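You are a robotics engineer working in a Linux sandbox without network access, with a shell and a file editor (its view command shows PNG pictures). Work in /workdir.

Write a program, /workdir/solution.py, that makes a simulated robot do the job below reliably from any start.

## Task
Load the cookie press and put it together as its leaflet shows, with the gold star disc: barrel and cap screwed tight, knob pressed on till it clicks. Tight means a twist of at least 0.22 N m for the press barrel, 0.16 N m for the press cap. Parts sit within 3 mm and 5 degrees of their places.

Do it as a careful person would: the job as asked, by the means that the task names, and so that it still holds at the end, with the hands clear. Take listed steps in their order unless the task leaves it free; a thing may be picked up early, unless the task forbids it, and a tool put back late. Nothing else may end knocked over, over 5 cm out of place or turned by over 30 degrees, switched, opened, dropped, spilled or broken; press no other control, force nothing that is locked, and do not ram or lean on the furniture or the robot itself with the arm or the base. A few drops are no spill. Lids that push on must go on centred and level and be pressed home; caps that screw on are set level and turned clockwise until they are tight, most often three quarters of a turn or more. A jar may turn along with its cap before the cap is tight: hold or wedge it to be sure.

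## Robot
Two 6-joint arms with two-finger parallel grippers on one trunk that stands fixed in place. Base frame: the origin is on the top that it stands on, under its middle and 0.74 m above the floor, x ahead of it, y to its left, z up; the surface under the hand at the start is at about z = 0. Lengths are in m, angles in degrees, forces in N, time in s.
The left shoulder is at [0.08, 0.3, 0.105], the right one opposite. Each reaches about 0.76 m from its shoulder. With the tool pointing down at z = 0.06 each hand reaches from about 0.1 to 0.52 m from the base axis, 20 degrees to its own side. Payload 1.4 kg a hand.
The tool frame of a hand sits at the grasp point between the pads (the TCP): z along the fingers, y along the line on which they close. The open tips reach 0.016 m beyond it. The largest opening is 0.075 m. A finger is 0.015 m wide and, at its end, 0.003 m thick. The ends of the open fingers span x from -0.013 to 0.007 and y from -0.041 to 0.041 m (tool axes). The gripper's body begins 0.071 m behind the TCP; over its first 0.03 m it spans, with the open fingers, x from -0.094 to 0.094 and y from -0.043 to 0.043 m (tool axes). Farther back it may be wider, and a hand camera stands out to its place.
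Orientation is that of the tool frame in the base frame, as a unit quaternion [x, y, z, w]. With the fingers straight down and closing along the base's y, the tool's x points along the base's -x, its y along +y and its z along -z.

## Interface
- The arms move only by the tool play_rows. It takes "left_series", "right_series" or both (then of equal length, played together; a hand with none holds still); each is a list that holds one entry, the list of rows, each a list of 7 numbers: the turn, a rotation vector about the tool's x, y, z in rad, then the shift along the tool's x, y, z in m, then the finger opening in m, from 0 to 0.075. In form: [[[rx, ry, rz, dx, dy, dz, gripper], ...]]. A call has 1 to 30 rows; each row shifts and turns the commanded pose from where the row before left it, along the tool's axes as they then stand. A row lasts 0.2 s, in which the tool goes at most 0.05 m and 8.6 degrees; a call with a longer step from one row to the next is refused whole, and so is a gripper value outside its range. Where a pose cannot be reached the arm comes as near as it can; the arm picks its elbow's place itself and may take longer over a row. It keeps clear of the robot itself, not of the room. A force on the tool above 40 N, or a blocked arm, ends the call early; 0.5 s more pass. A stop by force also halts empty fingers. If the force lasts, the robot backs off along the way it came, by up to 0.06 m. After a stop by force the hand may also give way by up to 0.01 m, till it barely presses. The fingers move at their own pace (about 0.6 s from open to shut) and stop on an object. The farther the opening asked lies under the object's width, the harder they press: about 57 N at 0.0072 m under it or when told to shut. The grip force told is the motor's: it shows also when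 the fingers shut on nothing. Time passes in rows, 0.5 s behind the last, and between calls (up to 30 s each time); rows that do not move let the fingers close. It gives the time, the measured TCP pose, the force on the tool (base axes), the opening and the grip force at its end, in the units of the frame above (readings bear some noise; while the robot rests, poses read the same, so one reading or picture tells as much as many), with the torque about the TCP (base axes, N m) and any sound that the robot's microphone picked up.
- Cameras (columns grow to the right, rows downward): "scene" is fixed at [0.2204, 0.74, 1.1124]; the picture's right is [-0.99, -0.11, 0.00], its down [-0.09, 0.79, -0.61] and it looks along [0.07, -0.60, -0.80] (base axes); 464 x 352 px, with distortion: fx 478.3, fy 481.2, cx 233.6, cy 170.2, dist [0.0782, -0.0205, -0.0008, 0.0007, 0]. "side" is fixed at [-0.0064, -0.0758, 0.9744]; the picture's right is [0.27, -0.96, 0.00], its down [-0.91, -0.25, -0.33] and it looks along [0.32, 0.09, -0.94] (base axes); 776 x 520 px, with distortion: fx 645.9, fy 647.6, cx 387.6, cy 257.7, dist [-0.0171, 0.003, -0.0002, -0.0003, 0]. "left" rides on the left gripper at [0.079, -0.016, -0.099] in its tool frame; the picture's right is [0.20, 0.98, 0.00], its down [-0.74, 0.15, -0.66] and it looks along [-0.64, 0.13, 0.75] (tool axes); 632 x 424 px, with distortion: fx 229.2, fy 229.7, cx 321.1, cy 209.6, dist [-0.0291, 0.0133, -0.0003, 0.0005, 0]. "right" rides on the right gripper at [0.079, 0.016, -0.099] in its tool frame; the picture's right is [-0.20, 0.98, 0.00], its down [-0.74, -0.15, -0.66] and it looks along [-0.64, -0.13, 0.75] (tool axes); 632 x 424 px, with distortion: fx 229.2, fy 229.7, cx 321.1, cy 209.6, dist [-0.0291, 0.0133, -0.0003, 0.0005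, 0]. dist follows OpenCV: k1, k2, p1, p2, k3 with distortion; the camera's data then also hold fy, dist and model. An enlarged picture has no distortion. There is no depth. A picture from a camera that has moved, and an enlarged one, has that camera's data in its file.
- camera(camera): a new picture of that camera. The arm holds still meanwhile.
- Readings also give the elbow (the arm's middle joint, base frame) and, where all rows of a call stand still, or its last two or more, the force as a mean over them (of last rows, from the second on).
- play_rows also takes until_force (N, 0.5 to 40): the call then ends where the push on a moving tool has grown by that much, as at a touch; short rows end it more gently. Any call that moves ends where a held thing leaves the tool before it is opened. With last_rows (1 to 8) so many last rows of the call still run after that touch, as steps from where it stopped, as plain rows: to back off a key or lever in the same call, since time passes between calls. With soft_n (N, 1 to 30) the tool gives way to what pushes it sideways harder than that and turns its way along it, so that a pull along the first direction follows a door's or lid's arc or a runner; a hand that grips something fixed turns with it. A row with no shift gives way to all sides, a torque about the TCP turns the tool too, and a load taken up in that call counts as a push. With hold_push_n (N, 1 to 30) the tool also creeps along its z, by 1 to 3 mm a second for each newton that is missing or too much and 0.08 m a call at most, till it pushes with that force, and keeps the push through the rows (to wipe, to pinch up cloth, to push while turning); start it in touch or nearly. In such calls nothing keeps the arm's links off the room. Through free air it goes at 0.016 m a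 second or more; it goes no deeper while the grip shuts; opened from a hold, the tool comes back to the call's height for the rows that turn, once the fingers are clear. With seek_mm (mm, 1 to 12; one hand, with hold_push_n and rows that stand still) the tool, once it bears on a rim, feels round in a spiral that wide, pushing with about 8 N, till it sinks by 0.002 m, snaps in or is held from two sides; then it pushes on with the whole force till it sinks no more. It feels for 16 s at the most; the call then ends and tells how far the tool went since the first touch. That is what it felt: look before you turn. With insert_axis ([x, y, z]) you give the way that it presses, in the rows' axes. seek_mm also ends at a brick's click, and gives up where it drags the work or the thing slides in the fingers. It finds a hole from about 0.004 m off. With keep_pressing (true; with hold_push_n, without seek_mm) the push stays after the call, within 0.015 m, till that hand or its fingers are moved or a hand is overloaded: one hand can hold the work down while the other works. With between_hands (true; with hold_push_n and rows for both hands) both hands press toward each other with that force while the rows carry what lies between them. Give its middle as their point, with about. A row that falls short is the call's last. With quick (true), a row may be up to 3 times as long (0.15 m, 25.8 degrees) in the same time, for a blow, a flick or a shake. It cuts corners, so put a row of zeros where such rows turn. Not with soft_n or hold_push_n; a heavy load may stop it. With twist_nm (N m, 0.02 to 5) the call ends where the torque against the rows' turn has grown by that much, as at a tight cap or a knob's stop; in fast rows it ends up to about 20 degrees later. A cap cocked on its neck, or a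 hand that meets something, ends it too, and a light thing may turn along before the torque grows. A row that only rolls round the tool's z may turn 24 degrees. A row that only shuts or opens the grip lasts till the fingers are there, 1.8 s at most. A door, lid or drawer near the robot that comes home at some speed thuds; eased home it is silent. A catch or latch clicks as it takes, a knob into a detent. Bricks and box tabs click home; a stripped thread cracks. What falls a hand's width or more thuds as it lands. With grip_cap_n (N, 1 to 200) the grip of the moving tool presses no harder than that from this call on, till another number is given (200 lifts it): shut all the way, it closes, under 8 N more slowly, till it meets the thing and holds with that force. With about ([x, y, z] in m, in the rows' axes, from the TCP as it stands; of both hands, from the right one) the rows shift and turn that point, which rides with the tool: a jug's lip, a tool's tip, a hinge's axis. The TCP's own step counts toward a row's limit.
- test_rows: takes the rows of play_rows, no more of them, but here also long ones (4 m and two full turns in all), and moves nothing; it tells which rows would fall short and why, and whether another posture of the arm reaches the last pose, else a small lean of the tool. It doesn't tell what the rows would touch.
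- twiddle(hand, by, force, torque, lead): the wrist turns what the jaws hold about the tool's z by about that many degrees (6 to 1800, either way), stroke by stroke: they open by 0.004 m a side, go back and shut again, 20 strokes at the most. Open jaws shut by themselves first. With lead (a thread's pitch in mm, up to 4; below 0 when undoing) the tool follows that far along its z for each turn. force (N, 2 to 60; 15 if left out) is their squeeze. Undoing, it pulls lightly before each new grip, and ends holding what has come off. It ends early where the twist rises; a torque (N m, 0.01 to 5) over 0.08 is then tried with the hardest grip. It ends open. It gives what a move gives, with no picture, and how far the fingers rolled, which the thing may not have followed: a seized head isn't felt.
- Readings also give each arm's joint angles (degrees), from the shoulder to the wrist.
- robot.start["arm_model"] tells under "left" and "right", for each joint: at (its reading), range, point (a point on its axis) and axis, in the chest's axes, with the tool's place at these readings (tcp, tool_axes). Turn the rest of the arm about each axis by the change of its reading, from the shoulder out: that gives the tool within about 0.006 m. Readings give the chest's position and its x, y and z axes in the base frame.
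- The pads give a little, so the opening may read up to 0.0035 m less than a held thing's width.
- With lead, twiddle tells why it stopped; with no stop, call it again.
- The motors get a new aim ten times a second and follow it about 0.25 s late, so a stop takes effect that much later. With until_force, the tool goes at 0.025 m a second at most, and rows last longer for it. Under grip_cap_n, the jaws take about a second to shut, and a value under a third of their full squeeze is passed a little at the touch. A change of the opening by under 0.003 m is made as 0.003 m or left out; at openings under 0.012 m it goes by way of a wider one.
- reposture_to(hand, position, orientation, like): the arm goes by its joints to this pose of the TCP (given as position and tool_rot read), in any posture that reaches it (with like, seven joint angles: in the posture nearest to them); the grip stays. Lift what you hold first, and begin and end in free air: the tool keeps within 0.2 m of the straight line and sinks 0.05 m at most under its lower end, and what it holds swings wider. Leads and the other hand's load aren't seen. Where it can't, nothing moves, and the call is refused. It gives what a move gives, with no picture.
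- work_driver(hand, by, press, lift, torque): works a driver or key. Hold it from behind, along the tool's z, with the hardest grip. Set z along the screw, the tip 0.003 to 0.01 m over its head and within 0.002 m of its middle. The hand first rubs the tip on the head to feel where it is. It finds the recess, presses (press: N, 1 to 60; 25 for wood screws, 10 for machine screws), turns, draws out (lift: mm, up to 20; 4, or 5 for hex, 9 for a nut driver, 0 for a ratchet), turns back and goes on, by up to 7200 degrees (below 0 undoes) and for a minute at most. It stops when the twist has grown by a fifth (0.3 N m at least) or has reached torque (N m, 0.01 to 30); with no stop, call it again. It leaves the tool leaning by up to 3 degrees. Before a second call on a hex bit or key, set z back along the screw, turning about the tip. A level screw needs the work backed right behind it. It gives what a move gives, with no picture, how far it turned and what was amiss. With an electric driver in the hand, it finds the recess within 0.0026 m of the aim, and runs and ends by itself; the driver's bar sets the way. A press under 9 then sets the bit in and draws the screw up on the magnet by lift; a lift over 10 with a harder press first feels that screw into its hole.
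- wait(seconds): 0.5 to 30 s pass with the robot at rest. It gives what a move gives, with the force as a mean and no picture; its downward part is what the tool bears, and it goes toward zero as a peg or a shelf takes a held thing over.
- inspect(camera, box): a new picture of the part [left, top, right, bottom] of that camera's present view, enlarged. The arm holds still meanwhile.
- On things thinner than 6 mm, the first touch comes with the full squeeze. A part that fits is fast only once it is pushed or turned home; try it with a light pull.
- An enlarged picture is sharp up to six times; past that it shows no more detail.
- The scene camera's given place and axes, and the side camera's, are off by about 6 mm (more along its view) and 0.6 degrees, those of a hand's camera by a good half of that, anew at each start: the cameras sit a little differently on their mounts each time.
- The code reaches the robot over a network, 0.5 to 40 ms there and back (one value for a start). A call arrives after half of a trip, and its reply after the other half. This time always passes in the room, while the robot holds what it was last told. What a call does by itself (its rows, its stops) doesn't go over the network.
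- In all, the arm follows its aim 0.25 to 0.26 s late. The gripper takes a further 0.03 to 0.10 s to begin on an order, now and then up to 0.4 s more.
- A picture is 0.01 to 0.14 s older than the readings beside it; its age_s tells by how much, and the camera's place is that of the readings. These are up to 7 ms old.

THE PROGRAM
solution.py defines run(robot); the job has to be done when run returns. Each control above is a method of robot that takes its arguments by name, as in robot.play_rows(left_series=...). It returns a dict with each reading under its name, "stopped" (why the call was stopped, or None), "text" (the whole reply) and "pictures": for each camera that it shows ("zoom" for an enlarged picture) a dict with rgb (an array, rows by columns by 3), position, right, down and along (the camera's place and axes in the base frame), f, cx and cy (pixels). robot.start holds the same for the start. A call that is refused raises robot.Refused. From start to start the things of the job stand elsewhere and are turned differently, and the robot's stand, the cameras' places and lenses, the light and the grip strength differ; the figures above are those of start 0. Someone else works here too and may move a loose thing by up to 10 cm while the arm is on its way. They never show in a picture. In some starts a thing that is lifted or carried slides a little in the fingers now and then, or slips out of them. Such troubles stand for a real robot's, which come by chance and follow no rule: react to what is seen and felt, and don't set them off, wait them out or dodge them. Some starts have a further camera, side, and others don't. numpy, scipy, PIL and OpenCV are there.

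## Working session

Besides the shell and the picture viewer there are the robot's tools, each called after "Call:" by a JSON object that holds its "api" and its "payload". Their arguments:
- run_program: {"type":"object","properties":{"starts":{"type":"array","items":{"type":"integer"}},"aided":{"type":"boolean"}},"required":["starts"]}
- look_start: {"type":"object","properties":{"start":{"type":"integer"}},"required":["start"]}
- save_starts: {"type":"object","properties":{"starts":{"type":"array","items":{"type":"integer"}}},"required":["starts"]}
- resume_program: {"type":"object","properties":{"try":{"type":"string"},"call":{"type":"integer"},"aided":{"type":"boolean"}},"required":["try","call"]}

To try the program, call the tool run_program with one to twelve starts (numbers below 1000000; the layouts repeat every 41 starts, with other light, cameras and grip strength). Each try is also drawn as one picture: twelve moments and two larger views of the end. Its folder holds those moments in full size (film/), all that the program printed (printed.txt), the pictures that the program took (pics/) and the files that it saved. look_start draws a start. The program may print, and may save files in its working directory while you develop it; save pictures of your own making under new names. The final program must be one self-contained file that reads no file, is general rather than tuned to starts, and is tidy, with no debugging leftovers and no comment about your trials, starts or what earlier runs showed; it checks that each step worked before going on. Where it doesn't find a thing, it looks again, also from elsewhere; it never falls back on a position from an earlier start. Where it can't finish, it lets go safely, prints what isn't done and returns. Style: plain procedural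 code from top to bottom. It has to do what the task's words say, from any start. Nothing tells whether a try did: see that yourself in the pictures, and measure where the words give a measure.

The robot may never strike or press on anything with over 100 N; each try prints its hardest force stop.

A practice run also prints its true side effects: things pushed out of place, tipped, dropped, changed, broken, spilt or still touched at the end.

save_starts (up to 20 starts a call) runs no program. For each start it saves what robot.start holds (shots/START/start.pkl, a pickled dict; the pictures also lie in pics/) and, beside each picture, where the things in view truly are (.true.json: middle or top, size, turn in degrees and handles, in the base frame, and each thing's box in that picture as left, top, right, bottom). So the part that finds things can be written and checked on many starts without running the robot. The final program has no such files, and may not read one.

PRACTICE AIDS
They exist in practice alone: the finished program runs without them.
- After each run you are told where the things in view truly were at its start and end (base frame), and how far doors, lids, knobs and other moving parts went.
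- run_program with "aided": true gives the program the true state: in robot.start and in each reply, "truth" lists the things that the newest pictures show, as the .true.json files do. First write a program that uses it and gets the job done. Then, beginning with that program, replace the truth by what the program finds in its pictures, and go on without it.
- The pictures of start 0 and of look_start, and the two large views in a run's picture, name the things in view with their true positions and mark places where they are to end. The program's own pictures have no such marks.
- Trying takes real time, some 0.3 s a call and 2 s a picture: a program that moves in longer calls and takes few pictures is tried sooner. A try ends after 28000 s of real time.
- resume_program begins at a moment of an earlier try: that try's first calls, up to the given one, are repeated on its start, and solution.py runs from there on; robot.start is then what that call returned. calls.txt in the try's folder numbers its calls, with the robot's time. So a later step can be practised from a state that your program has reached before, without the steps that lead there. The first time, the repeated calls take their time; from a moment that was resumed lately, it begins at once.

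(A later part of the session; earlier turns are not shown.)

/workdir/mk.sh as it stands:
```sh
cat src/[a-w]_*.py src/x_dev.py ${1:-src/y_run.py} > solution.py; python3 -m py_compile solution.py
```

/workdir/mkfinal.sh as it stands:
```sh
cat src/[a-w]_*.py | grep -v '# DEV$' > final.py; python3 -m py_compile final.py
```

```bash
cd /workdir && cat src/d_plan.py
```

```text
# ---------------------------------------------------------------- keeping clear

# Balls that enclose a link, with some room to spare: x, y, z and radius in the link's frame.
UPPER_BALLS = np.array([(0, 0, z, 45) for z in (0, 70, 140, 205, 264)])
FORE_BALLS = np.array([(-45, 0, 50, 50), (-35, 0, 120, 42), (-18, 0, 190, 42), (0, 0, 252, 50)])
WRIST_BALLS = np.array([(0, 0, 74, 48), (-45, 0, 74, 42), (-80, 0, 74, 42)])
PALM_BALLS = np.array([(-44, 0, -135, 42), (-44, 0, -100, 42), (20, 0, -112, 22), (48, 0, -112, 22)]
                      + [(x, y, -74, 24) for x in (-80, -44, -8) for y in (-30, 0, 30)])
FINGER_BALLS = np.array([(5, 1.5, 13.5, 2.5), (-5, 1.5, 13.5, 2.5), (4, 2.5, 4, 4), (-12, 2.5, 2, 4),
                         (2, 4, -10, 6.5), (-14, 4, -12, 6.5), (-27, 4, -12, 6.5), (-2, 10, -28, 11),
                         (-22, 10, -30, 11), (-41, 10, -30, 11), (-5, 14, -48, 15), (-33, 14, -50, 15),
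                         (-60, 14, -48, 15), (-84, 14, -58, 15)])
STAND_BALLS = np.array([(60, 300, z, 62) for z in (60, 110)]
                       + [(-10, 0, z, 52) for z in (30, 75)] + [(-50, 0, z, 55) for z in range(120, 500, 80)])
BASE_PLATE = np.array([(24, 200, -50), (94, 400, 53)])  # two corners of the space over the left one
BOARD = np.array([125.0, 85.0, 10.0])
WALL = 690.0
LEAFLET_WIDTH, LEAFLET_LENGTH, LEAFLET_LEAN = 420.0, 300.0, 28.0


def arm_balls(hand, link_poses, gap):
    """Centres and radii of the balls about an arm, from the shoulder out to what it holds."""
    upper, fore, wrist, tool = link_poses
    fingers = FINGER_BALLS + [0, gap / 2, 0, 0]
    on_tool = [PALM_BALLS, [(*origin(MOUNT[hand]), 36)], fingers, fingers * [1, -1, 1, 1]]
    if arms[hand]["held"]:
        name, grasp = arms[hand]["held"]
        heights = np.linspace(8, LENGTH[name] - 8, int(LENGTH[name] / 25) + 1)
        on_tool.append([(*origin(grasp, height), RADIUS[name] + 2) for height in heights])
    groups = ((upper, UPPER_BALLS), (fore, FORE_BALLS), (wrist, WRIST_BALLS), (tool, np.vstack(on_tool)))
    return (np.concatenate([apply(link, balls[:, :3]) for link, balls in groups], axis=-2),
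            np.concatenate([balls[:, 3] for link, balls in groups]))


@lru_cache(maxsize=None)
def distances_around(name):
    """The distance from a part, holes left out, as a map over height and radius in mm."""
    inside = np.zeros((330, 140), np.uint8)
    cv2.fillPoly(inside, [np.int32(16 * (np.array(SECTIONS[name])[:, :2] + [0, 110]))], 1, shift=4)
    inside = np.maximum.accumulate(inside[:, ::-1], axis=1)[:, ::-1]
    return cv2.distanceTransform(np.uint8(inside == 0), cv2.DIST_L2, 5)


def box_distance(pose, low, high, points):
    local = apply(inv(pose), points)
    outside = np.maximum(low - local, local - high)
    return norm(np.maximum(outside, 0), axis=-1) + np.minimum(outside.max(axis=-1), 0)


def ball_distance(centres, radii, points):
    return (cdist(points.reshape(-1, 3), centres) - radii).min(axis=1).reshape(points.shape[:-1])


def room_at(points):
    """The distance from these points to the things on the table."""
    room = WALL - points[..., 0]
    for name, pose in places.items():
        local = apply(inv(pose), points)
        row = np.clip(local[..., 2] + 110.5, 0, 329).astype(int)
        column = np.clip(np.hypot(local[..., 0], local[..., 1]) + 0.5, 0, 139).astype(int)
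        room = np.minimum(room, distances_around(name)[row, column])
    for pose in job["boards"]:
        room = np.minimum(room, box_distance(pose, -BOARD - 3, BOARD + [3, 3, 0], points))
    if job["leaflet"] is not None:
        half = LEAFLET_WIDTH / 2 + 6
        room = np.minimum(room, box_distance(job["leaflet"], (0, -half, -300),
                                             (300, half, LEAFLET_LENGTH + 6), points))
    return room


def to_the_left(points):
    return points * [1, 0, 1] + abs(points) * Y


def room_around(hand, joints, gap):
    """The distance from each ball of this arm to anything else, for one posture or many.
    The robot refuses to come near its base plates as it reads its pose, so that counts too."""
    centres, radii = arm_balls(hand, true_links(hand, joints), gap)
    as_read = arm_balls(hand, links(hand, joints), gap)[0]
    room = np.minimum(centres[..., 2], room_at(centres))
    upper, fore = len(UPPER_BALLS), len(UPPER_BALLS) + len(FORE_BALLS)
    outer, other = centres[..., upper:, :], other_hand(hand)
    other_arm = arm_balls(other, true_links(other, arms[other]["post"]), arms[other]["gap"])
    plates = box_distance(np.eye(4), *BASE_PLATE, to_the_left(np.array([outer, as_read[..., upper:, :]])))
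    body = ball_distance(STAND_BALLS[:, :3], STAND_BALLS[:, 3], to_the_left(outer))
    body = np.minimum(body, plates.min(axis=0) - 9)
    body += np.maximum(radii[upper:] - 22, 0)  # the body's own outline has room to spare for these
    room[..., upper:] = np.minimum.reduce([room[..., upper:], body, ball_distance(*other_arm, outer)])
    own = norm(centres[..., fore:, None, :] - centres[..., None, :upper - 1, :], axis=-1) - radii[:upper - 1]
    room[..., fore:] = np.minimum(room[..., fore:], own.min(axis=-1))
    return room - radii


def clearance(hand, joints, gap):
    return room_around(hand, joints, gap).min(axis=-1)


# ---------------------------------------------------------------- moving

# Postures of the right arm; the left arm's are their mirror images.
PARKED = (-30, -5, 92, 83, 0, 0)
VIEWS = [(41, -17, 106, 79, -11, 42), (52, 11, 69, 81, -10, 69), (45, 6, 92, 56, -35, 100),
         (61, -9, 112, 83, 44, -79), (35, -20, 116, 79, 45, -96), (7, -7, 110, 83, 40, -99)]
BLOCKED = 2.5  # a joint that trails its command by more than this has met something
JOINT_WEIGHTS = np.array([1.0, 1.0, 0.8, 0.5, 0.5, 0.3])


def other_hand(hand):
    return HANDS[1 - HANDS.index(hand)]


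def posture(hand, joints):
    return np.array(joints, float) * (1 if hand == "right" else np.array([-1, 1, 1, 1, -1, -1]))


def joint_distance(one, other):
    return norm((one - other) * JOINT_WEIGHTS, axis=-1)


def find_path(hand, goal):
    """Postures that lead to the goal clear of everything, or None."""
    start, gap = arms[hand]["joints"], arms[hand]["gap"]
    start_room, goal_room = clearance(hand, np.array([start, goal]), gap) - 1.5
    random = job["random"]
    nodes = start + random.uniform(-0.1, 1.1, (400, 1)).clip(0, 1) * (goal - start)
    nodes += random.normal(size=(400, 6)) * random.uniform(0.2, 1.5, (400, 1)) * [15, 15, 18, 22, 22, 25]
    nodes = nodes[joint_room(nodes) > 3]
    nodes = np.vstack([start, goal, nodes[clearance(hand, nodes, gap) > 18][:90]])
    lengths = joint_distance(nodes[:, None], nodes) + 5
    checked = set()
    for _ in range(300):
        before = dijkstra(lengths, indices=1, return_predecessors=True)[1]
        if before[0] < 0:
            break
        route = [0]
        while route[-1] != 1:
            route.append(before[route[-1]])
        for one, other in set(zip(route, route[1:])) - checked:
            line = np.linspace(nodes[one], nodes[other], int(lengths[one, other] / 1.2))
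            needed = np.minimum(start_room + joint_distance(line, start),
                                goal_room + joint_distance(line, goal))
            if np.any(clearance(hand, line, gap) < np.minimum(needed, 14)):
                lengths[one, other] = lengths[other, one] = 0
                break
            checked.add((one, other))
        else:
            return list(nodes[route[1:]])
    return None


def miss(hand, goal):
    """By how many mm and degrees the tool reads off this posture."""
    move = inv(links(hand, arms[hand]["joints"])[3]) @ links(hand, goal)[3]
    return norm(origin(move)), norm(turn_of(move))


def settle(hand, goal, tolerance):
    """The joints stick short of their command, so lead it a little beyond what is missing."""
    for _ in range(6):
        distance, angle = miss(hand, goal)
        if distance < tolerance and angle < max(tolerance, 1) or strain(hand) > BLOCKED:
            break
        drive(hand, [arms[hand]["command"] + 0.7 * (goal - arms[hand]["joints"])], 10)


def travel(hand, goal):
    """Go to a posture by a free way, with the other arm at its post."""
    other = other_hand(hand)
    if job["busy"] == other:
        travel(other, arms[other]["post"])
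    job["busy"] = hand
    for _ in range(4):
        path = find_path(hand, goal)
        if path:
            stopped = drive(hand, path, 20 if arms[hand]["held"] else 30)
            if stopped and stopped != "out of reach":
                raise Trouble(f"the {hand} arm was stopped on its way: {stopped}")
            if strain(hand) < BLOCKED:
                zero_strain(hand)
            settle(hand, goal, 3)
            if miss(hand, goal)[0] < 8:
                return
            relax(hand)
    raise Trouble(f"the {hand} arm finds no way")


def straight_path(hand, goal):
    """Postures that take the tool in a straight line to this true pose."""
    start = tool_pose(hand)
    move = inv(start) @ goal
    shares = np.linspace(0, 1, int(max(norm(origin(move)) / 10, norm(turn_of(move)) / 6)) + 2)[1:]
    path = joints_for(hand, start @ shift(shares[:, None] * origin(move)) @ spin(turn_of(move), shares))
    if joint_room(path).min() < -1:
        raise Trouble(f"the {hand} arm can't reach that far")
    return path


def slide(hand, goal, tolerance=1.5, step=12):
    """Move the tool straight to a true pose."""
    path = straight_path(hand, goal)
    stopped = drive(hand, path, step)
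    if not stopped:
        settle(hand, path[-1], tolerance)
    if (stopped or strain(hand) > BLOCKED) and miss(hand, path[-1])[0] > tolerance + 2:
        relax(hand)
        raise Trouble(f"the {hand} hand did not get there: {stopped or 'it met something'}")


def survey():
    """Look over the table with both hands' cameras."""
    for hand in HANDS:
        slide(hand, shift([-25, 0, 20]) @ tool_pose(hand) @ spin(Y, -10), 5)
        drive(hand, [posture(hand, PARKED)], 30)
    digests = []
    for hand in HANDS:
        calibrate_mount(hand)
        for view in VIEWS:
            travel(hand, posture(hand, view))
            survey_view(hand, digests)
    find_board(digests, ("cap", "collar"))
    find_board(digests, ("gold disc", "silver disc", "black disc"))


def begin(robot):
    job.update(robot=robot, random=np.random.default_rng(1), leaflet=None, boards=[], sightings=[], busy=None,
               stack={"foot": 0.0}, failures=0, misses=0, doubts=0, clicked=False, free=HANDS)
    places.clear()
    for hand in HANDS:
        arms[hand] = {"error": USUAL_ERROR, "mount": MOUNT[hand], "opening": 75.0, "held": None,
                      "wood": [], "post": posture(hand, PARKED)}
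    take_readings(robot.start)
    for hand in HANDS:
        arms[hand]["command"] = arms[hand]["joints"]
```

```bash
cd /workdir && sh mkfinal.sh && awk 'length>110' final.py; python3 lint.py | head -5; grep -n "DEV\|LOG\|pickle\|open(\|truth" final.py; cp final.py solution.py && cp final.py final_083.py; wc solution.py
```

```text
unused top: {'run'}
--- 
+++ 
@@ -29 +29 @@
-    except (Trouble, job['robot'].Refused) as trouble:
 2087 12636 97163 solution.py
```

Call:
{"api": "run_program", "payload": {"starts": [131,132,133,134,135,136,137,138,139,140]}}

```text
start 131: the program ran to its end; ended at 1164 s after 1114 calls; force stops 0; side effects: none; picture: runs/083_start131/film.png
truly, at the start (base frame, m): cookie press foot middle [0.259, -0.031, 0.017], turned -161.0 degrees; gold star disc middle [0.305, 0.13, 0.02], turned -90.0 degrees; brown dough round middle [0.381, 0.198, 0.022], turned -170.0 degrees; cream dough round middle [0.305, 0.21, 0.022], turned -90.0 degrees; pink dough round middle [0.389, 0.296, 0.012], turned 52.0 degrees; press plunger middle [0.411, -0.096, 0.042], turned -179.0 degrees; orange stop collar middle [0.3, -0.28, 0.017], turned -90.0 degrees; press barrel middle [0.379, -0.244, 0.036], turned 65.0 degrees; press cap middle [0.255, -0.198, 0.018], turned 104.0 degrees; plunger knob middle [0.424, -0.336, 0.015], turned 179.0 degrees; press parts board middle [0.305, -0.23, 0.005], turned -90.0 degrees; dough board middle [0.305, 0.17, 0.009], turned -90.0 degrees; black cross disc middle [0.387, 0.13, 0.02], turned -90.0 degrees; silver sun disc middle [0.223, 0.13, 0.02], turned -90.0 degrees; cookie press leaflet middle [0.558, -0.059, 0.133], turned -93.0 degrees
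truly, at the end (base frame, m): cookie press foot middle [0.248, -0.032, 0.017], turned 140.0 degrees; gold star disc middle [0.249, -0.033, 0.022], turned -174.0 degrees; brown dough round middle [0.247, -0.032, 0.036], turned 144.0 degrees; cream dough round middle [0.248, -0.032, 0.06], turned -106.0 degrees; pink dough round middle [0.247, -0.032, 0.084], turned -8.0 degrees; press plunger middle [0.248, -0.032, 0.137], turned -159.0 degrees; orange stop collar middle [0.247, -0.033, 0.142], turned -23.0 degrees; press barrel middle [0.248, -0.032, 0.076], turned 36.0 degrees; press cap middle [0.248, -0.032, 0.127], turned -84.0 degrees; plunger knob middle [0.248, -0.032, 0.183], turned -73.0 degrees; press parts board middle [0.305, -0.23, 0.005], turned -90.0 degrees; dough board middle [0.305, 0.17, 0.009], turned -90.0 degrees; silver sun disc middle [0.223, 0.13, 0.02], turned -90.0 degrees; black cross disc middle [0.387, 0.13, 0.02], turned -90.0 degrees
trouble: the barrel is not in the fingers
trouble: the barrel is not in the fingers
the cookie press is loaded and put together

start 132: the program ran to its end; ended at 918 s after 839 calls; force stops 0; side effects: none; picture: runs/083_start132/film.png
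truly, at the start (base frame, m): cookie press foot middle [0.283, -0.007, 0.017], turned 75.0 degrees; gold star disc middle [0.324, 0.13, 0.02], turned -90.0 degrees; brown dough round middle [0.177, 0.152, 0.012], turned -161.0 degrees; cream dough round middle [0.324, 0.21, 0.022], turned -90.0 degrees; pink dough round middle [0.342, 0.298, 0.012], turned 109.0 degrees; press plunger middle [0.226, -0.106, 0.042], turned -79.0 degrees; orange stop collar middle [0.3, -0.28, 0.017], turned -90.0 degrees; press barrel middle [0.169, -0.229, 0.032], turned 124.0 degrees; press cap middle [0.332, -0.204, 0.018], turned 36.0 degrees; plunger knob middle [0.349, -0.339, 0.015], turned 139.0 degrees; press parts board middle [0.305, -0.23, 0.005], turned -90.0 degrees; dough board middle [0.324, 0.17, 0.009], turned -90.0 degrees; black cross disc middle [0.406, 0.13, 0.02], turned -90.0 degrees; silver sun disc middle [0.242, 0.131, 0.02], turned -90.0 degrees; cookie press leaflet middle [0.577, -0.027, 0.133], turned -88.0 degrees
truly, at the end (base frame, m): cookie press foot middle [0.29, -0.004, 0.017], turned 27.0 degrees; gold star disc middle [0.29, -0.003, 0.022], turned -158.0 degrees; brown dough round middle [0.291, -0.004, 0.036], turned 171.0 degrees; cream dough round middle [0.291, -0.003, 0.06], turned -113.0 degrees; pink dough round middle [0.29, -0.003, 0.084], turned 45.0 degrees; press plunger middle [0.289, -0.004, 0.137], turned -62.0 degrees; orange stop collar middle [0.29, -0.004, 0.142], turned -31.0 degrees; press barrel middle [0.29, -0.004, 0.076], turned -75.0 degrees; press cap middle [0.29, -0.004, 0.127], turned -121.0 degrees; plunger knob middle [0.289, -0.004, 0.183], turned -75.0 degrees; press parts board middle [0.305, -0.23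, 0.005], turned -90.0 degrees; dough board middle [0.324, 0.17, 0.009], turned -90.0 degrees; silver sun disc middle [0.242, 0.131, 0.02], turned -90.0 degrees; black cross disc middle [0.406, 0.13, 0.02], turned -90.0 degrees
the cookie press is loaded and put together

start 133: the program ran to its end; ended at 944 s after 884 calls; force stops 0; side effects: none; picture: runs/083_start133/film.png
truly, at the start (base frame, m): cookie press foot middle [0.327, -0.054, 0.017], turned 180.0 degrees; gold star disc middle [0.357, 0.079, 0.02], turned -93.0 degrees; brown dough round middle [0.482, 0.192, 0.022], turned -109.0 degrees; cream dough round middle [0.378, 0.155, 0.022], turned -66.0 degrees; pink dough round middle [0.313, 0.221, 0.017], turned 119.0 degrees; press plunger middle [0.476, -0.395, 0.042], turned 12.0 degrees; orange stop collar middle [0.358, -0.314, 0.017], turned -23.0 degrees; press barrel middle [0.169, -0.303, 0.026], turned -156.0 degrees; press cap middle [0.35, -0.245, 0.018], turned -90.0 degrees; plunger knob middle [0.27, -0.165, 0.015], turned 0.0 degrees; press parts board middle [0.355, -0.28, 0.005], turned -90.0 degrees; dough board middle [0.359, 0.119, 0.009], turned -93.0 degrees; black cross disc middle [0.439, 0.075, 0.02], turned -93.0 degrees; silver sun disc middle [0.275, 0.083, 0.02], turned -93.0 degrees; cookie press leaflet middle [0.613, -0.118, 0.133], turned -87.0 degrees
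truly, at the end (base frame, m): cookie press foot middle [0.33, -0.04, 0.017], turned 127.0 degrees; gold star disc middle [0.331, -0.04, 0.022], turned -155.0 degrees; brown dough round middle [0.329, -0.04, 0.036], turned -161.0 degrees; cream dough round middle [0.33, -0.039, 0.06], turned -108.0 degrees; pink dough round middle [0.33, -0.04, 0.084], turned -33.0 degrees; press plunger middle [0.329, -0.041, 0.137], turned 55.0 degrees; orange stop collar middle [0.33, -0.041, 0.142], turned 34.0 degrees; press barrel middle [0.33, -0.04, 0.076], turned 123.0 degrees; press cap middle [0.33, -0.04, 0.127], turned 102.0 degrees; plunger knob middle [0.329, -0.041, 0.183], turned -10.0 degrees; press parts board middle [0.355, -0.28, 0.005], turned -90.0 degrees; dough board middle [0.359, 0.119, 0.009], turned -93.0 degrees; silver sun disc middle [0.275, 0.083, 0.02], turned -93.0 degrees; black cross disc middle [0.439, 0.075, 0.02], turned -93.0 degrees
trouble: the barrel is not in the fingers
trouble: the barrel is not in the fingers
the cookie press is loaded and put together

start 134: the program ran to its end; ended at 970 s after 906 calls; force stops 0; side effects: none; picture: runs/083_start134/film.png
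truly, at the start (base frame, m): cookie press foot middle [0.278, -0.062, 0.017], turned 28.0 degrees; gold star disc middle [0.305, 0.13, 0.02], turned -90.0 degrees; brown dough round middle [0.462, 0.271, 0.012], turned -10.0 degrees; cream dough round middle [0.305, 0.21, 0.022], turned -90.0 degrees; pink dough round middle [0.139, 0.192, 0.012], turned -177.0 degrees; press plunger middle [0.208, -0.312, 0.052], turned -20.0 degrees; orange stop collar middle [0.354, -0.262, 0.017], turned -82.0 degrees; press barrel middle [0.284, -0.349, 0.03], turned -53.0 degrees; press cap middle [0.267, -0.218, 0.018], turned 9.0 degrees; plunger knob middle [0.139, -0.22, 0.015], turned -2.0 degrees; press parts board middle [0.305, -0.23, 0.005], turned -90.0 degrees; dough board middle [0.305, 0.17, 0.009], turned -90.0 degrees; black cross disc middle [0.387, 0.13, 0.02], turned -90.0 degrees; silver sun disc middle [0.223, 0.13, 0.02], turned -90.0 degrees; cookie press leaflet middle [0.578, -0.054, 0.133], turned -90.0 degrees
truly, at the end (base frame, m): cookie press foot middle [0.262, -0.062, 0.017], turned -15.0 degrees; gold star disc middle [0.262, -0.063, 0.022], turned -158.0 degrees; brown dough round middle [0.261, -0.061, 0.036], turned -60.0 degrees; cream dough round middle [0.262, -0.062, 0.06], turned -132.0 degrees; pink dough round middle [0.262, -0.062, 0.084], turned 84.0 degrees; press plunger middle [0.262, -0.061, 0.137], turned 82.0 degrees; orange stop collar middle [0.262, -0.061, 0.142], turned -48.0 degrees; press barrel middle [0.262, -0.062, 0.076], turned -87.0 degrees; press cap middle [0.262, -0.062, 0.127], turned -170.0 degrees; plunger knob middle [0.262, -0.061, 0.183], turned 72.0 degrees; press parts board middle [0.305,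 -0.23, 0.005], turned -90.0 degrees; dough board middle [0.305, 0.17, 0.009], turned -90.0 degrees; silver sun disc middle [0.223, 0.13, 0.02], turned -90.0 degrees; black cross disc middle [0.387, 0.13, 0.02], turned -90.0 degrees
the cookie press is loaded and put together

start 135: the program ran to its end; ended at 1407 s after 1118 calls; force stops 0; side effects: none; picture: runs/083_start135/film.png
truly, at the start (base frame, m): cookie press foot middle [0.349, -0.11, 0.017], turned -141.0 degrees; gold star disc middle [0.355, 0.08, 0.02], turned -90.0 degrees; brown dough round middle [0.517, 0.172, 0.012], turned -115.0 degrees; cream dough round middle [0.344, 0.147, 0.022], turned 149.0 degrees; pink dough round middle [0.434, -0.004, 0.012], turned -177.0 degrees; press plunger middle [0.176, -0.207, 0.042], turned -116.0 degrees; orange stop collar middle [0.403, -0.33, 0.017], turned 46.0 degrees; press barrel middle [0.495, -0.289, 0.032], turned 50.0 degrees; press cap middle [0.35, -0.245, 0.018], turned -90.0 degrees; plunger knob middle [0.432, -0.228, 0.025], turned 71.0 degrees; press parts board middle [0.355, -0.28, 0.005], turned -90.0 degrees; dough board middle [0.355, 0.12, 0.009], turned -90.0 degrees; black cross disc middle [0.437, 0.08, 0.02], turned -90.0 degrees; silver sun disc middle [0.273, 0.08, 0.02], turned -90.0 degrees; cookie press leaflet middle [0.627, -0.08, 0.133], turned -90.0 degrees
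truly, at the end (base frame, m): cookie press foot middle [0.339, -0.104, 0.017], turned -165.0 degrees; gold star disc middle [0.339, -0.105, 0.022], turned -154.0 degrees; brown dough round middle [0.338, -0.104, 0.036], turned -144.0 degrees; cream dough round middle [0.34, -0.104, 0.06], turned 121.0 degrees; pink dough round middle [0.339, -0.104, 0.084], turned 164.0 degrees; press plunger middle [0.339, -0.104, 0.137], turned -98.0 degrees; orange stop collar middle [0.403, -0.33, 0.017], turned 46.0 degrees; press barrel middle [0.339, -0.104, 0.076], turned 123.0 degrees; press cap middle [0.339, -0.104, 0.127], turned 101.0 degrees; plunger knob middle [0.432, -0.228, 0.025], turned 71.0 degrees; press parts board middle [0.355, -0.28, 0.005], turned -90.0 degrees; dough board middle [0.355, 0.12, 0.009], turned -90.0 degrees; silver sun disc middle [0.273, 0.08, 0.02], turned -90.0 degrees; black cross disc middle [0.437, 0.08, 0.02], turned -90.0 degrees
trouble: the barrel is nowhere to be seen
trouble: the collar is nowhere to be seen
trouble: the barrel is nowhere to be seen
trouble: the barrel is nowhere to be seen
trouble: the collar is nowhere to be seen
trouble: the collar is nowhere to be seen
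trouble: no hand can take the collar
trouble: no hand can take the collar
trouble: no hand can take the collar
trouble: no hand can take the collar
not done: collar, knob

start 136: the program ran to its end; ended at 581 s after 553 calls; force stops 0; side effects: none; picture: runs/083_start136/film.png
truly, at the start (base frame, m): cookie press foot middle [0.375, 0.026, 0.017], turned -94.0 degrees; gold star disc middle [0.344, 0.172, 0.02], turned -84.0 degrees; brown dough round middle [0.322, 0.111, 0.018], turned 84.0 degrees; cream dough round middle [0.36, 0.237, 0.022], turned -143.0 degrees; pink dough round middle [0.458, 0.32, 0.018], turned -95.0 degrees; press plunger middle [0.346, -0.324, 0.042], turned -32.0 degrees; orange stop collar middle [0.324, -0.229, 0.017], turned -174.0 degrees; press barrel middle [0.407, -0.051, 0.026], turned 112.0 degrees; press cap middle [0.334, -0.147, 0.018], turned -88.0 degrees; plunger knob middle [0.17, -0.185, 0.015], turned 17.0 degrees; dough board middle [0.34, 0.212, 0.009], turned -84.0 degrees; black cross disc middle [0.426, 0.181, 0.02], turned -84.0 degrees; press parts board middle [0.341, -0.182, 0.005], turned -88.0 degrees; silver sun disc middle [0.262, 0.164, 0.02], turned -84.0 degrees; cookie press leaflet middle [0.617, -0.011, 0.133], turned -88.0 degrees
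truly, at the end (base frame, m): cookie press foot middle [0.38, 0.035, 0.017], turned -122.0 degrees; gold star disc middle [0.379, 0.035, 0.022], turned -91.0 degrees; brown dough round middle [0.322, 0.111, 0.018], turned 84.0 degrees; cream dough round middle [0.36, 0.237, 0.022], turned -143.0 degrees; pink dough round middle [0.458, 0.32, 0.018], turned -95.0 degrees; press plunger middle [0.346, -0.324, 0.042], turned -32.0 degrees; orange stop collar middle [0.324, -0.229, 0.017], turned -174.0 degrees; press barrel middle [0.38, 0.035, 0.076], turned 169.0 degrees; press cap middle [0.334, -0.147, 0.018], turned -88.0 degrees; plunger knob middle [0.17, -0.185, 0.015], turned 17.0 degrees; dough board middle [0.34, 0.212, 0.009], turned -84.0 degrees; silver sun disc middle [0.262, 0.164, 0.02], turned -84.0 degrees; press parts board middle [0.341, -0.182, 0.005], turned -88.0 degrees; black cross disc middle [0.426, 0.181, 0.02], turned -84.0 degrees; yellow t-shirt middle [0.147, -0.794, 0.026], its own corners (two of the hem, then the upper outer ends) [[0.033, -0.815, 0.002], [0.114, -0.815, 0.001], [0.165, -0.737, 0.004], [0.151, -0.799, 0.027]], the middle of its top edge [0.058, -0.759, 0.004], 23% lying open
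trouble: the left hand did not get there: it met something
trouble: the left hand did not get there: it met something
trouble: the left hand did not get there: it met something
trouble: the left arm finds no way
trouble: the left arm finds no way
trouble: the left arm finds no way
trouble: the left arm finds no way
trouble: the left arm finds no way
trouble: the left hand did not get there: it met something
trouble: there is no way to get at the press
not done: barrel, brown dough, cream dough, pink dough, plunger, cap, collar, knob

start 137: the program ran to its end; ended at 942 s after 874 calls; force stops 0; side effects: none; picture: runs/083_start137/film.png
truly, at the start (base frame, m): cookie press foot middle [0.255, -0.096, 0.017], turned -105.0 degrees; gold star disc middle [0.305, 0.08, 0.02], turned -90.0 degrees; brown dough round middle [0.342, 0.002, 0.012], turned 55.0 degrees; cream dough round middle [0.305, 0.16, 0.022], turned -90.0 degrees; pink dough round middle [0.252, 0.021, 0.017], turned 179.0 degrees; press plunger middle [0.424, -0.009, 0.042], turned -58.0 degrees; orange stop collar middle [0.319, -0.319, 0.017], turned 79.0 degrees; press barrel middle [0.522, -0.477, 0.026], turned 127.0 degrees; press cap middle [0.329, -0.248, 0.018], turned -94.0 degrees; plunger knob middle [0.393, -0.14, 0.015], turned -26.0 degrees; press parts board middle [0.331, -0.284, 0.005], turned -94.0 degrees; dough board middle [0.305, 0.12, 0.009], turned -90.0 degrees; black cross disc middle [0.387, 0.08, 0.02], turned -90.0 degrees; cookie press leaflet middle [0.577, -0.08, 0.133], turned -90.0 degrees; silver sun disc middle [0.223, 0.08, 0.02], turned -90.0 degrees
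truly, at the end (base frame, m): cookie press foot middle [0.266, -0.096, 0.017], turned -132.0 degrees; gold star disc middle [0.265, -0.096, 0.022], turned -132.0 degrees; brown dough round middle [0.267, -0.096, 0.036], turned 51.0 degrees; cream dough round middle [0.267, -0.096, 0.06], turned -106.0 degrees; pink dough round middle [0.266, -0.095, 0.084], turned -157.0 degrees; press plunger middle [0.266, -0.096, 0.137], turned -75.0 degrees; orange stop collar middle [0.266, -0.096, 0.142], turned 136.0 degrees; press barrel middle [0.266, -0.096, 0.076], turned -169.0 degrees; press cap middle [0.266, -0.096, 0.127], turned 118.0 degrees; plunger knob middle [0.266, -0.096, 0.183], turned 7.0 degrees; press parts board middle [0.331, -0.284, 0.005], turned -94.0 degrees; dough board middle [0.305, 0.12, 0.009], turned -90.0 degrees; silver sun disc middle [0.223, 0.08, 0.02], turned -90.0 degrees; black cross disc middle [0.387, 0.08, 0.02], turned -90.0 degrees
the cookie press is loaded and put together

start 138: the program ran to its end; ended at 911 s after 859 calls; force stops 0; side effects: none; picture: runs/083_start138/film.png
truly, at the start (base frame, m): cookie press foot middle [0.325, 0.039, 0.017], turned -84.0 degrees; gold star disc middle [0.355, 0.18, 0.02], turned -90.0 degrees; brown dough round middle [0.233, 0.113, 0.012], turned -16.0 degrees; cream dough round middle [0.31, 0.246, 0.022], turned -66.0 degrees; pink dough round middle [0.287, 0.326, 0.012], turned 120.0 degrees; press plunger middle [0.351, -0.072, 0.042], turned -174.0 degrees; orange stop collar middle [0.35, -0.23, 0.017], turned -90.0 degrees; press barrel middle [0.47, -0.172, 0.036], turned -94.0 degrees; press cap middle [0.35, -0.145, 0.018], turned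 -90.0 degrees; plunger knob middle [0.272, -0.062, 0.019], turned 180.0 degrees; dough board middle [0.355, 0.22, 0.009], turned -90.0 degrees; black cross disc middle [0.437, 0.18, 0.02], turned -90.0 degrees; press parts board middle [0.355, -0.18, 0.005], turned -90.0 degrees; silver sun disc middle [0.273, 0.18, 0.02], turned -90.0 degrees; cookie press leaflet middle [0.627, 0.02, 0.133], turned -90.0 degrees
truly, at the end (base frame, m): cookie press foot middle [0.329, 0.046, 0.017], turned -111.0 degrees; gold star disc middle [0.329, 0.045, 0.022], turned -143.0 degrees; brown dough round middle [0.328, 0.045, 0.036], turned -33.0 degrees; cream dough round middle [0.329, 0.045, 0.06], turned -109.0 degrees; pink dough round middle [0.329, 0.045, 0.084], turned 1.0 degrees; press plunger middle [0.328, 0.045, 0.137], turned 180.0 degrees; orange stop collar middle [0.329, 0.045, 0.142], turned -29.0 degrees; press barrel middle [0.329, 0.046, 0.076], turned 99.0 degrees; press cap middle [0.329, 0.046, 0.127], turned 77.0 degrees; plunger knob middle [0.329, 0.045, 0.183], turned -92.0 degrees; dough board middle [0.355, 0.22, 0.009], turned -90.0 degrees; silver sun disc middle [0.273, 0.18, 0.02], turned -90.0 degrees; press parts board middle [0.355, -0.18, 0.005], turned -90.0 degrees; black cross disc middle [0.437, 0.18, 0.02], turned -90.0 degrees; yellow t-shirt middle [0.147, -0.794, 0.026], its own corners (two of the hem, then the upper outer ends) [[0.033, -0.815, 0.002], [0.114, -0.815, 0.001], [0.165, -0.737, 0.004], [0.151, -0.799, 0.027]], the middle of its top edge [0.058, -0.759, 0.004], 23% lying open
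the cookie press is loaded and put together

start 139: the program ran to its end; ended at 1008 s after 917 calls; force stops 0; side effects: none; picture: runs/083_start139/film.png
truly, at the start (base frame, m): cookie press foot middle [0.221, -0.041, 0.017], turned -68.0 degrees; gold star disc middle [0.255, 0.08, 0.02], turned -90.0 degrees; brown dough round middle [0.339, 0.177, 0.022], turned 160.0 degrees; cream dough round middle [0.255, 0.16, 0.022], turned -90.0 degrees; pink dough round middle [0.294, -0.147, 0.012], turned -125.0 degrees; press plunger middle [0.404, -0.293, 0.045], turned 29.0 degrees; orange stop collar middle [0.25, -0.33, 0.017], turned -90.0 degrees; press barrel middle [0.403, -0.204, 0.026], turned 4.0 degrees; press cap middle [0.25, -0.245, 0.018], turned -90.0 degrees; plunger knob middle [0.134, -0.357, 0.025], turned -111.0 degrees; press parts board middle [0.255, -0.28, 0.005], turned -90.0 degrees; black cross disc middle [0.337, 0.08, 0.02], turned -90.0 degrees; cookie press leaflet middle [0.527, -0.08, 0.133], turned -90.0 degrees; dough board middle [0.255, 0.12, 0.009], turned -90.0 degrees; silver sun disc middle [0.173, 0.08, 0.02], turned -90.0 degrees
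truly, at the end (base frame, m): cookie press foot middle [0.238, -0.039, 0.017], turned -123.0 degrees; gold star disc middle [0.237, -0.038, 0.022], turned -164.0 degrees; brown dough round middle [0.239, -0.04, 0.036], turned 94.0 degrees; cream dough round middle [0.238, -0.039, 0.06], turned -119.0 degrees; pink dough round middle [0.238, -0.039, 0.084], turned -115.0 degrees; press plunger middle [0.238, -0.039, 0.137], turned 74.0 degrees; orange stop collar middle [0.238, -0.039, 0.142], turned 26.0 degrees; press barrel middle [0.238, -0.039, 0.076], turned -176.0 degrees; press cap middle [0.238, -0.039, 0.127], turned 56.0 degrees; plunger knob middle [0.238, -0.039, 0.183], turned -163.0 degrees; press parts board middle [0.255, -0.28, 0.005], turned -90.0 degrees; dough board middle [0.255, 0.12, 0.009], turned -90.0 degrees; black cross disc middle [0.337, 0.08, 0.02], turned -90.0 degrees; silver sun disc middle [0.173, 0.08, 0.02], turned -90.0 degrees; cookie press leaflet middle [0.53, -0.078, 0.133], turned -90.0 degrees
trouble: the right hand did not get there: it met something
the cookie press is loaded and put together

start 140: the program ran to its end; ended at 857 s after 824 calls; force stops 0; side effects: none; picture: runs/083_start140/film.png
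truly, at the start (base frame, m): cookie press foot middle [0.324, -0.058, 0.017], turned 29.0 degrees; gold star disc middle [0.351, 0.077, 0.02], turned -91.0 degrees; brown dough round middle [0.3, 0.232, 0.012], turned 169.0 degrees; cream dough round middle [0.352, 0.157, 0.022], turned -91.0 degrees; pink dough round middle [0.429, 0.241, 0.012], turned -2.0 degrees; press plunger middle [0.415, -0.166, 0.042], turned 98.0 degrees; orange stop collar middle [0.307, -0.326, 0.017], turned -10.0 degrees; press barrel middle [0.37, -0.395, 0.031], turned -86.0 degrees; press cap middle [0.321, -0.25, 0.018], turned 33.0 degrees; plunger knob middle [0.332, -0.167, 0.015], turned -21.0 degrees; press parts board middle [0.355, -0.28, 0.005], turned -90.0 degrees; dough board middle [0.352, 0.117, 0.009], turned -91.0 degrees; black cross disc middle [0.433, 0.076, 0.02], turned -91.0 degrees; silver sun disc middle [0.269, 0.078, 0.02], turned -91.0 degrees; cookie press leaflet middle [0.599, -0.051, 0.133], turned -91.0 degrees
truly, at the end (base frame, m): cookie press foot middle [0.31, -0.056, 0.017], turned -32.0 degrees; gold star disc middle [0.309, -0.057, 0.022], turned -173.0 degrees; brown dough round middle [0.31, -0.056, 0.036], turned 157.0 degrees; cream dough round middle [0.31, -0.056, 0.06], turned -132.0 degrees; pink dough round middle [0.31, -0.056, 0.084], turned -54.0 degrees; press plunger middle [0.31, -0.056, 0.137], turned 105.0 degrees; orange stop collar middle [0.31, -0.056, 0.142], turned 62.0 degrees; press barrel middle [0.31, -0.056, 0.076], turned -68.0 degrees; press cap middle [0.31, -0.056, 0.127], turned -138.0 degrees; plunger knob middle [0.31, -0.056, 0.183], turned -15.0 degrees; press parts board middle [0.355, -0.28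, 0.005], turned -90.0 degrees; dough board middle [0.352, 0.117, 0.009], turned -91.0 degrees; silver sun disc middle [0.269, 0.078, 0.02], turned -91.0 degrees; black cross disc middle [0.433, 0.076, 0.02], turned -91.0 degrees
the cookie press is loaded and put together
```

```bash
cd /workdir; ls runs/083_start135 runs/083_start136; ls runs/083_start135/pics | wc -l; cat fpics.py; head -5 runs/083_start136/calls.txt | cut -c1-300; tail -3 runs/083_start136/calls.txt | cut -c1-300
```

```text
runs/083_start135:
calls.txt
film
film.png
pics
printed.txt
solution.py

runs/083_start136:
calls.txt
film
film.png
pics
printed.txt
solution.py
792
import glob,cv2,numpy as np,os,sys
d,a,b=sys.argv[1],int(sys.argv[2]),int(sys.argv[3])
sel=[(int(os.path.basename(f).split('_')[0])-1,f) for f in glob.glob('/workdir/runs/%s/pics/*zoom.png'%d)]
sel=sorted(s for s in sel if a<=s[0]<=b)
W,H=300,202; out=np.zeros((((len(sel)+4)//5)*H,5*W,3),np.uint8)
for k,(c,f) in enumerate(sel):
    im=cv2.resize(cv2.imread(f),(W,H),interpolation=cv2.INTER_AREA); cv2.putText(im,str(c),(4,16),0,0.55,(0,0,255),2); out[k//5*H:k//5*H+H,k%5*W:k%5*W+W]=im
cv2.imwrite('/workdir/my/m.png',out)
1 1.4 s play_rows
2 3.3 s play_rows
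3 4.6 s play_rows
4 6.5 s play_rows
5 7.3 s play_rows
551 579.6 s play_rows
552 580.4 s play_rows
553 581.1 s play_rows
```

View /workdir/runs/083_start135/film.png

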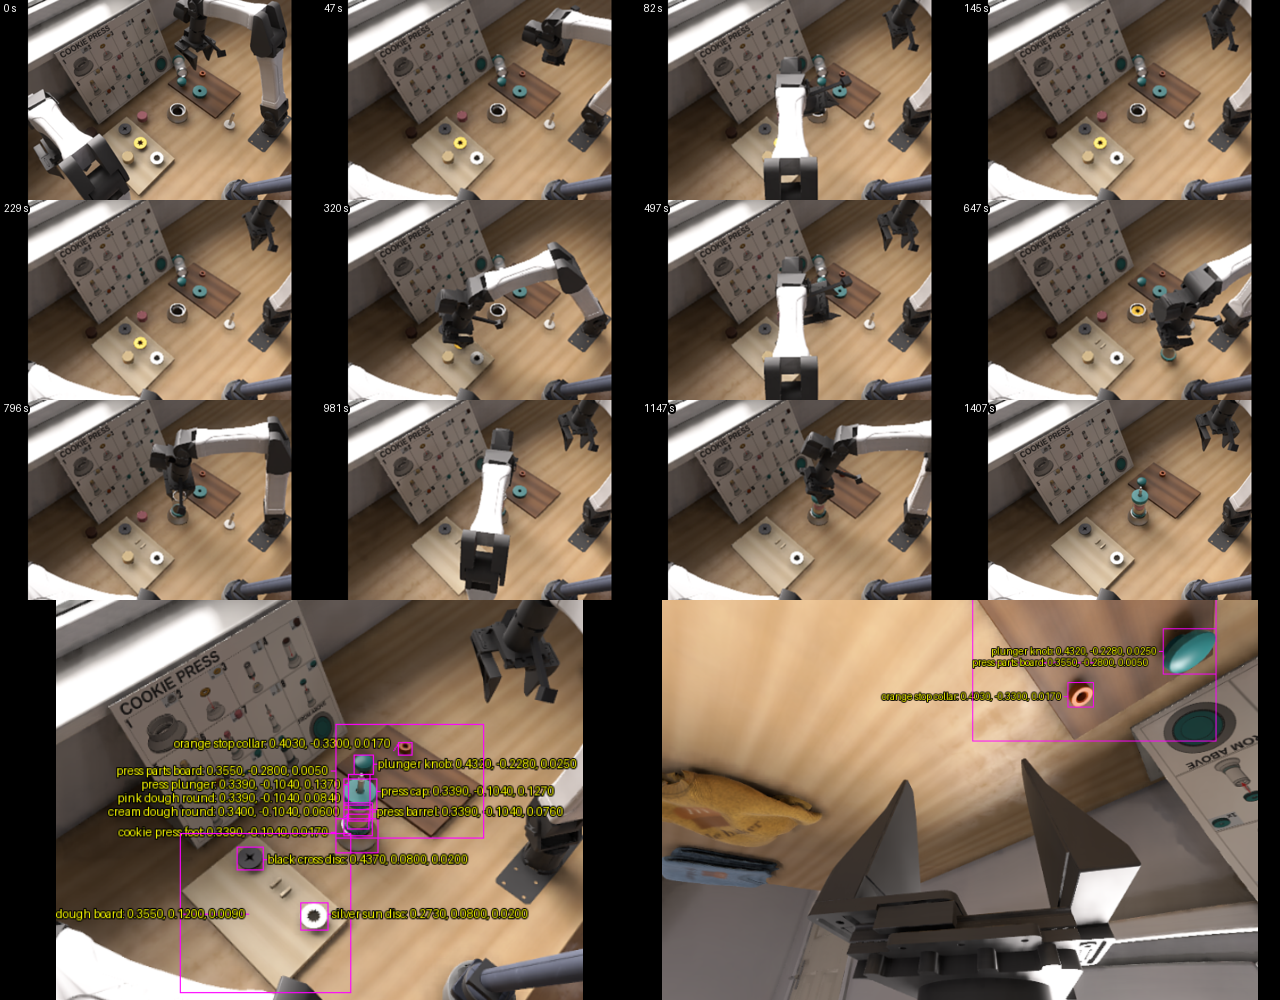

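View /workdir/runs/083_start136/film.png

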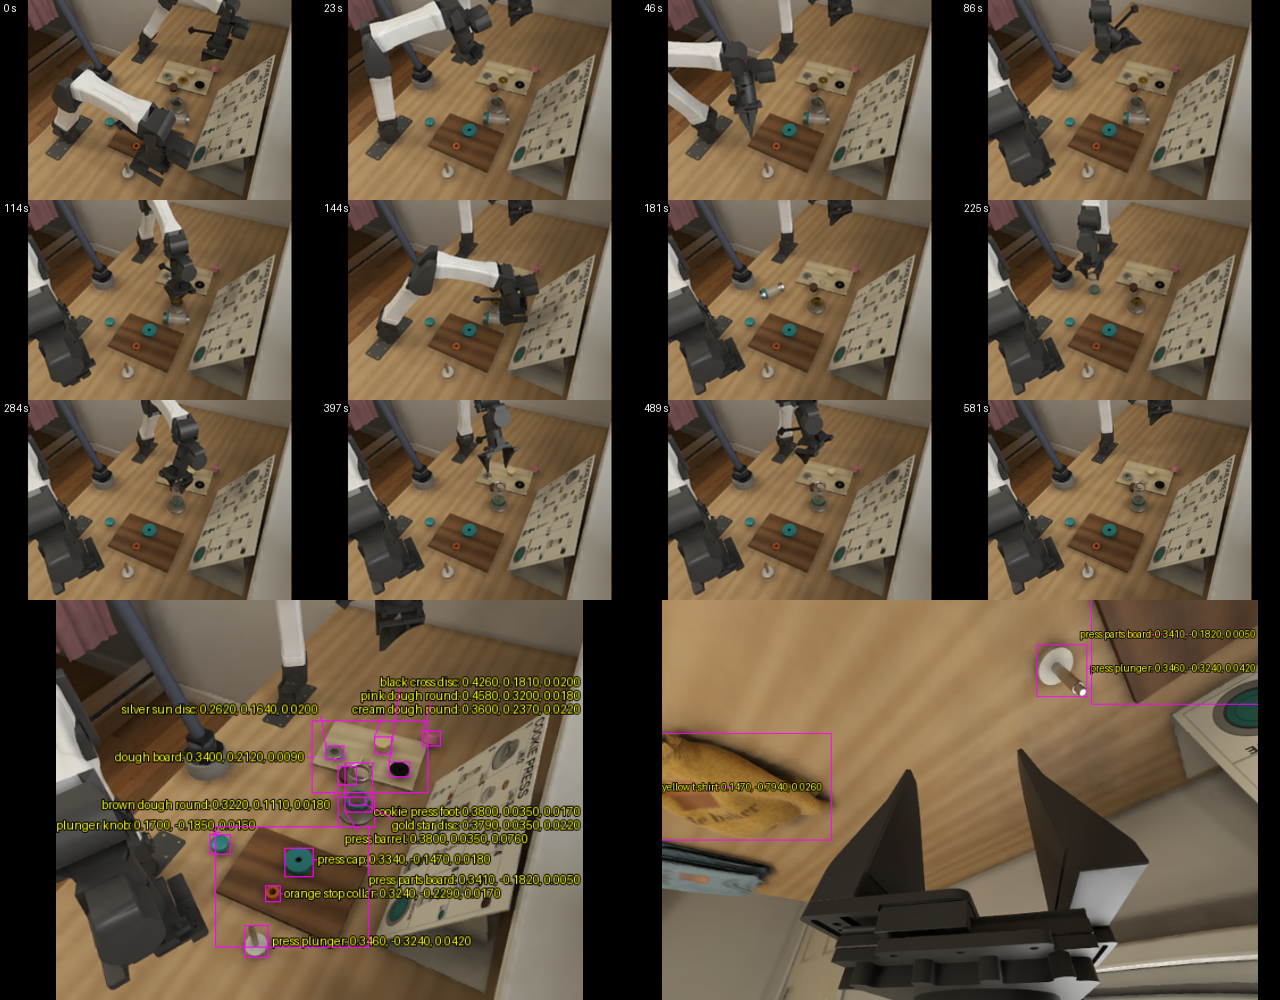

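```bash
cd /workdir && sh mk.sh && echo ok
```

```text
ok
```

Call:
{"api": "run_program", "payload": {"starts": [135,136]}}

```text
start 135: the program ran to its end; ended at 1152 s after 980 calls; force stops 0; side effects: none; picture: runs/084_start135/film.png
truly, at the start (base frame, m): cookie press foot middle [0.349, -0.11, 0.017], turned -141.0 degrees; gold star disc middle [0.355, 0.08, 0.02], turned -90.0 degrees; brown dough round middle [0.517, 0.172, 0.012], turned -115.0 degrees; cream dough round middle [0.344, 0.147, 0.022], turned 149.0 degrees; pink dough round middle [0.434, -0.004, 0.012], turned -177.0 degrees; press plunger middle [0.176, -0.207, 0.042], turned -116.0 degrees; orange stop collar middle [0.403, -0.33, 0.017], turned 46.0 degrees; press barrel middle [0.495, -0.289, 0.032], turned 50.0 degrees; press cap middle [0.35, -0.245, 0.018], turned -90.0 degrees; plunger knob middle [0.432, -0.228, 0.025], turned 71.0 degrees; press parts board middle [0.355, -0.28, 0.005], turned -90.0 degrees; dough board middle [0.355, 0.12, 0.009], turned -90.0 degrees; black cross disc middle [0.437, 0.08, 0.02], turned -90.0 degrees; silver sun disc middle [0.273, 0.08, 0.02], turned -90.0 degrees; cookie press leaflet middle [0.627, -0.08, 0.133], turned -90.0 degrees
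truly, at the end (base frame, m): cookie press foot middle [0.35, -0.105, 0.017], turned -164.0 degrees; gold star disc middle [0.35, -0.105, 0.022], turned -138.0 degrees; brown dough round middle [0.35, -0.106, 0.036], turned -149.0 degrees; cream dough round middle [0.35, -0.105, 0.06], turned 113.0 degrees; pink dough round middle [0.35, -0.106, 0.084], turned -178.0 degrees; press plunger middle [0.35, -0.105, 0.137], turned -100.0 degrees; orange stop collar middle [0.403, -0.33, 0.017], turned 46.0 degrees; press barrel middle [0.35, -0.105, 0.076], turned 122.0 degrees; press cap middle [0.35, -0.105, 0.127], turned 104.0 degrees; plunger knob middle [0.432, -0.228, 0.025], turned 71.0 degrees; press parts board middle [0.355, -0.28, 0.005], turned -90.0 degrees; dough board middle [0.355, 0.12, 0.009], turned -90.0 degrees; silver sun disc middle [0.273, 0.08, 0.02], turned -90.0 degrees; black cross disc middle [0.437, 0.08, 0.02], turned -90.0 degrees
[200] trouble: the collar is nowhere to be seen
[856] trouble: the collar is nowhere to be seen
[893] trouble: the collar is nowhere to be seen
[931] trouble: the collar is nowhere to be seen
[971] trouble: no hand can take the collar
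[973] trouble: no hand can take the collar
[976] trouble: no hand can take the collar
[980] not done: collar, knob

start 136: the program ran to its end; ended at 917 s after 843 calls; force stops 0; side effects: none; picture: runs/084_start136/film.png
truly, at the start (base frame, m): cookie press foot middle [0.375, 0.026, 0.017], turned -94.0 degrees; gold star disc middle [0.344, 0.172, 0.02], turned -84.0 degrees; brown dough round middle [0.322, 0.111, 0.018], turned 84.0 degrees; cream dough round middle [0.36, 0.237, 0.022], turned -143.0 degrees; pink dough round middle [0.458, 0.32, 0.018], turned -95.0 degrees; press plunger middle [0.346, -0.324, 0.042], turned -32.0 degrees; orange stop collar middle [0.324, -0.229, 0.017], turned -174.0 degrees; press barrel middle [0.407, -0.051, 0.026], turned 112.0 degrees; press cap middle [0.334, -0.147, 0.018], turned -88.0 degrees; plunger knob middle [0.17, -0.185, 0.015], turned 17.0 degrees; dough board middle [0.34, 0.212, 0.009], turned -84.0 degrees; black cross disc middle [0.426, 0.181, 0.02], turned -84.0 degrees; press parts board middle [0.341, -0.182, 0.005], turned -88.0 degrees; silver sun disc middle [0.262, 0.164, 0.02], turned -84.0 degrees; cookie press leaflet middle [0.617, -0.011, 0.133], turned -88.0 degrees
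truly, at the end (base frame, m): cookie press foot middle [0.382, 0.046, 0.017], turned -151.0 degrees; gold star disc middle [0.381, 0.046, 0.022], turned -130.0 degrees; brown dough round middle [0.382, 0.046, 0.036], turned 82.0 degrees; cream dough round middle [0.382, 0.046, 0.06], turned 176.0 degrees; pink dough round middle [0.382, 0.046, 0.084], turned 158.0 degrees; press plunger middle [0.381, 0.047, 0.137], turned 7.0 degrees; orange stop collar middle [0.382, 0.046, 0.142], turned -149.0 degrees; press barrel middle [0.382, 0.046, 0.076], turned 141.0 degrees; press cap middle [0.382, 0.046, 0.127], turned 102.0 degrees; plunger knob middle [0.381, 0.047, 0.183], turned -17.0 degrees; dough board middle [0.34, 0.212, 0.009], turned -84.0 degrees; silver sun disc middle [0.262, 0.164, 0.02], turned -84.0 degrees; press parts board middle [0.341, -0.182, 0.005], turned -88.0 degrees; black cross disc middle [0.426, 0.181, 0.02], turned -84.0 degrees; yellow t-shirt middle [0.147, -0.794, 0.026], its own corners (two of the hem, then the upper outer ends) [[0.033, -0.815, 0.002], [0.114, -0.815, 0.001], [0.165, -0.737, 0.004], [0.151, -0.799, 0.027]], the middle of its top edge [0.058, -0.759, 0.004], 23% lying open
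[843] the cookie press is loaded and put together
```

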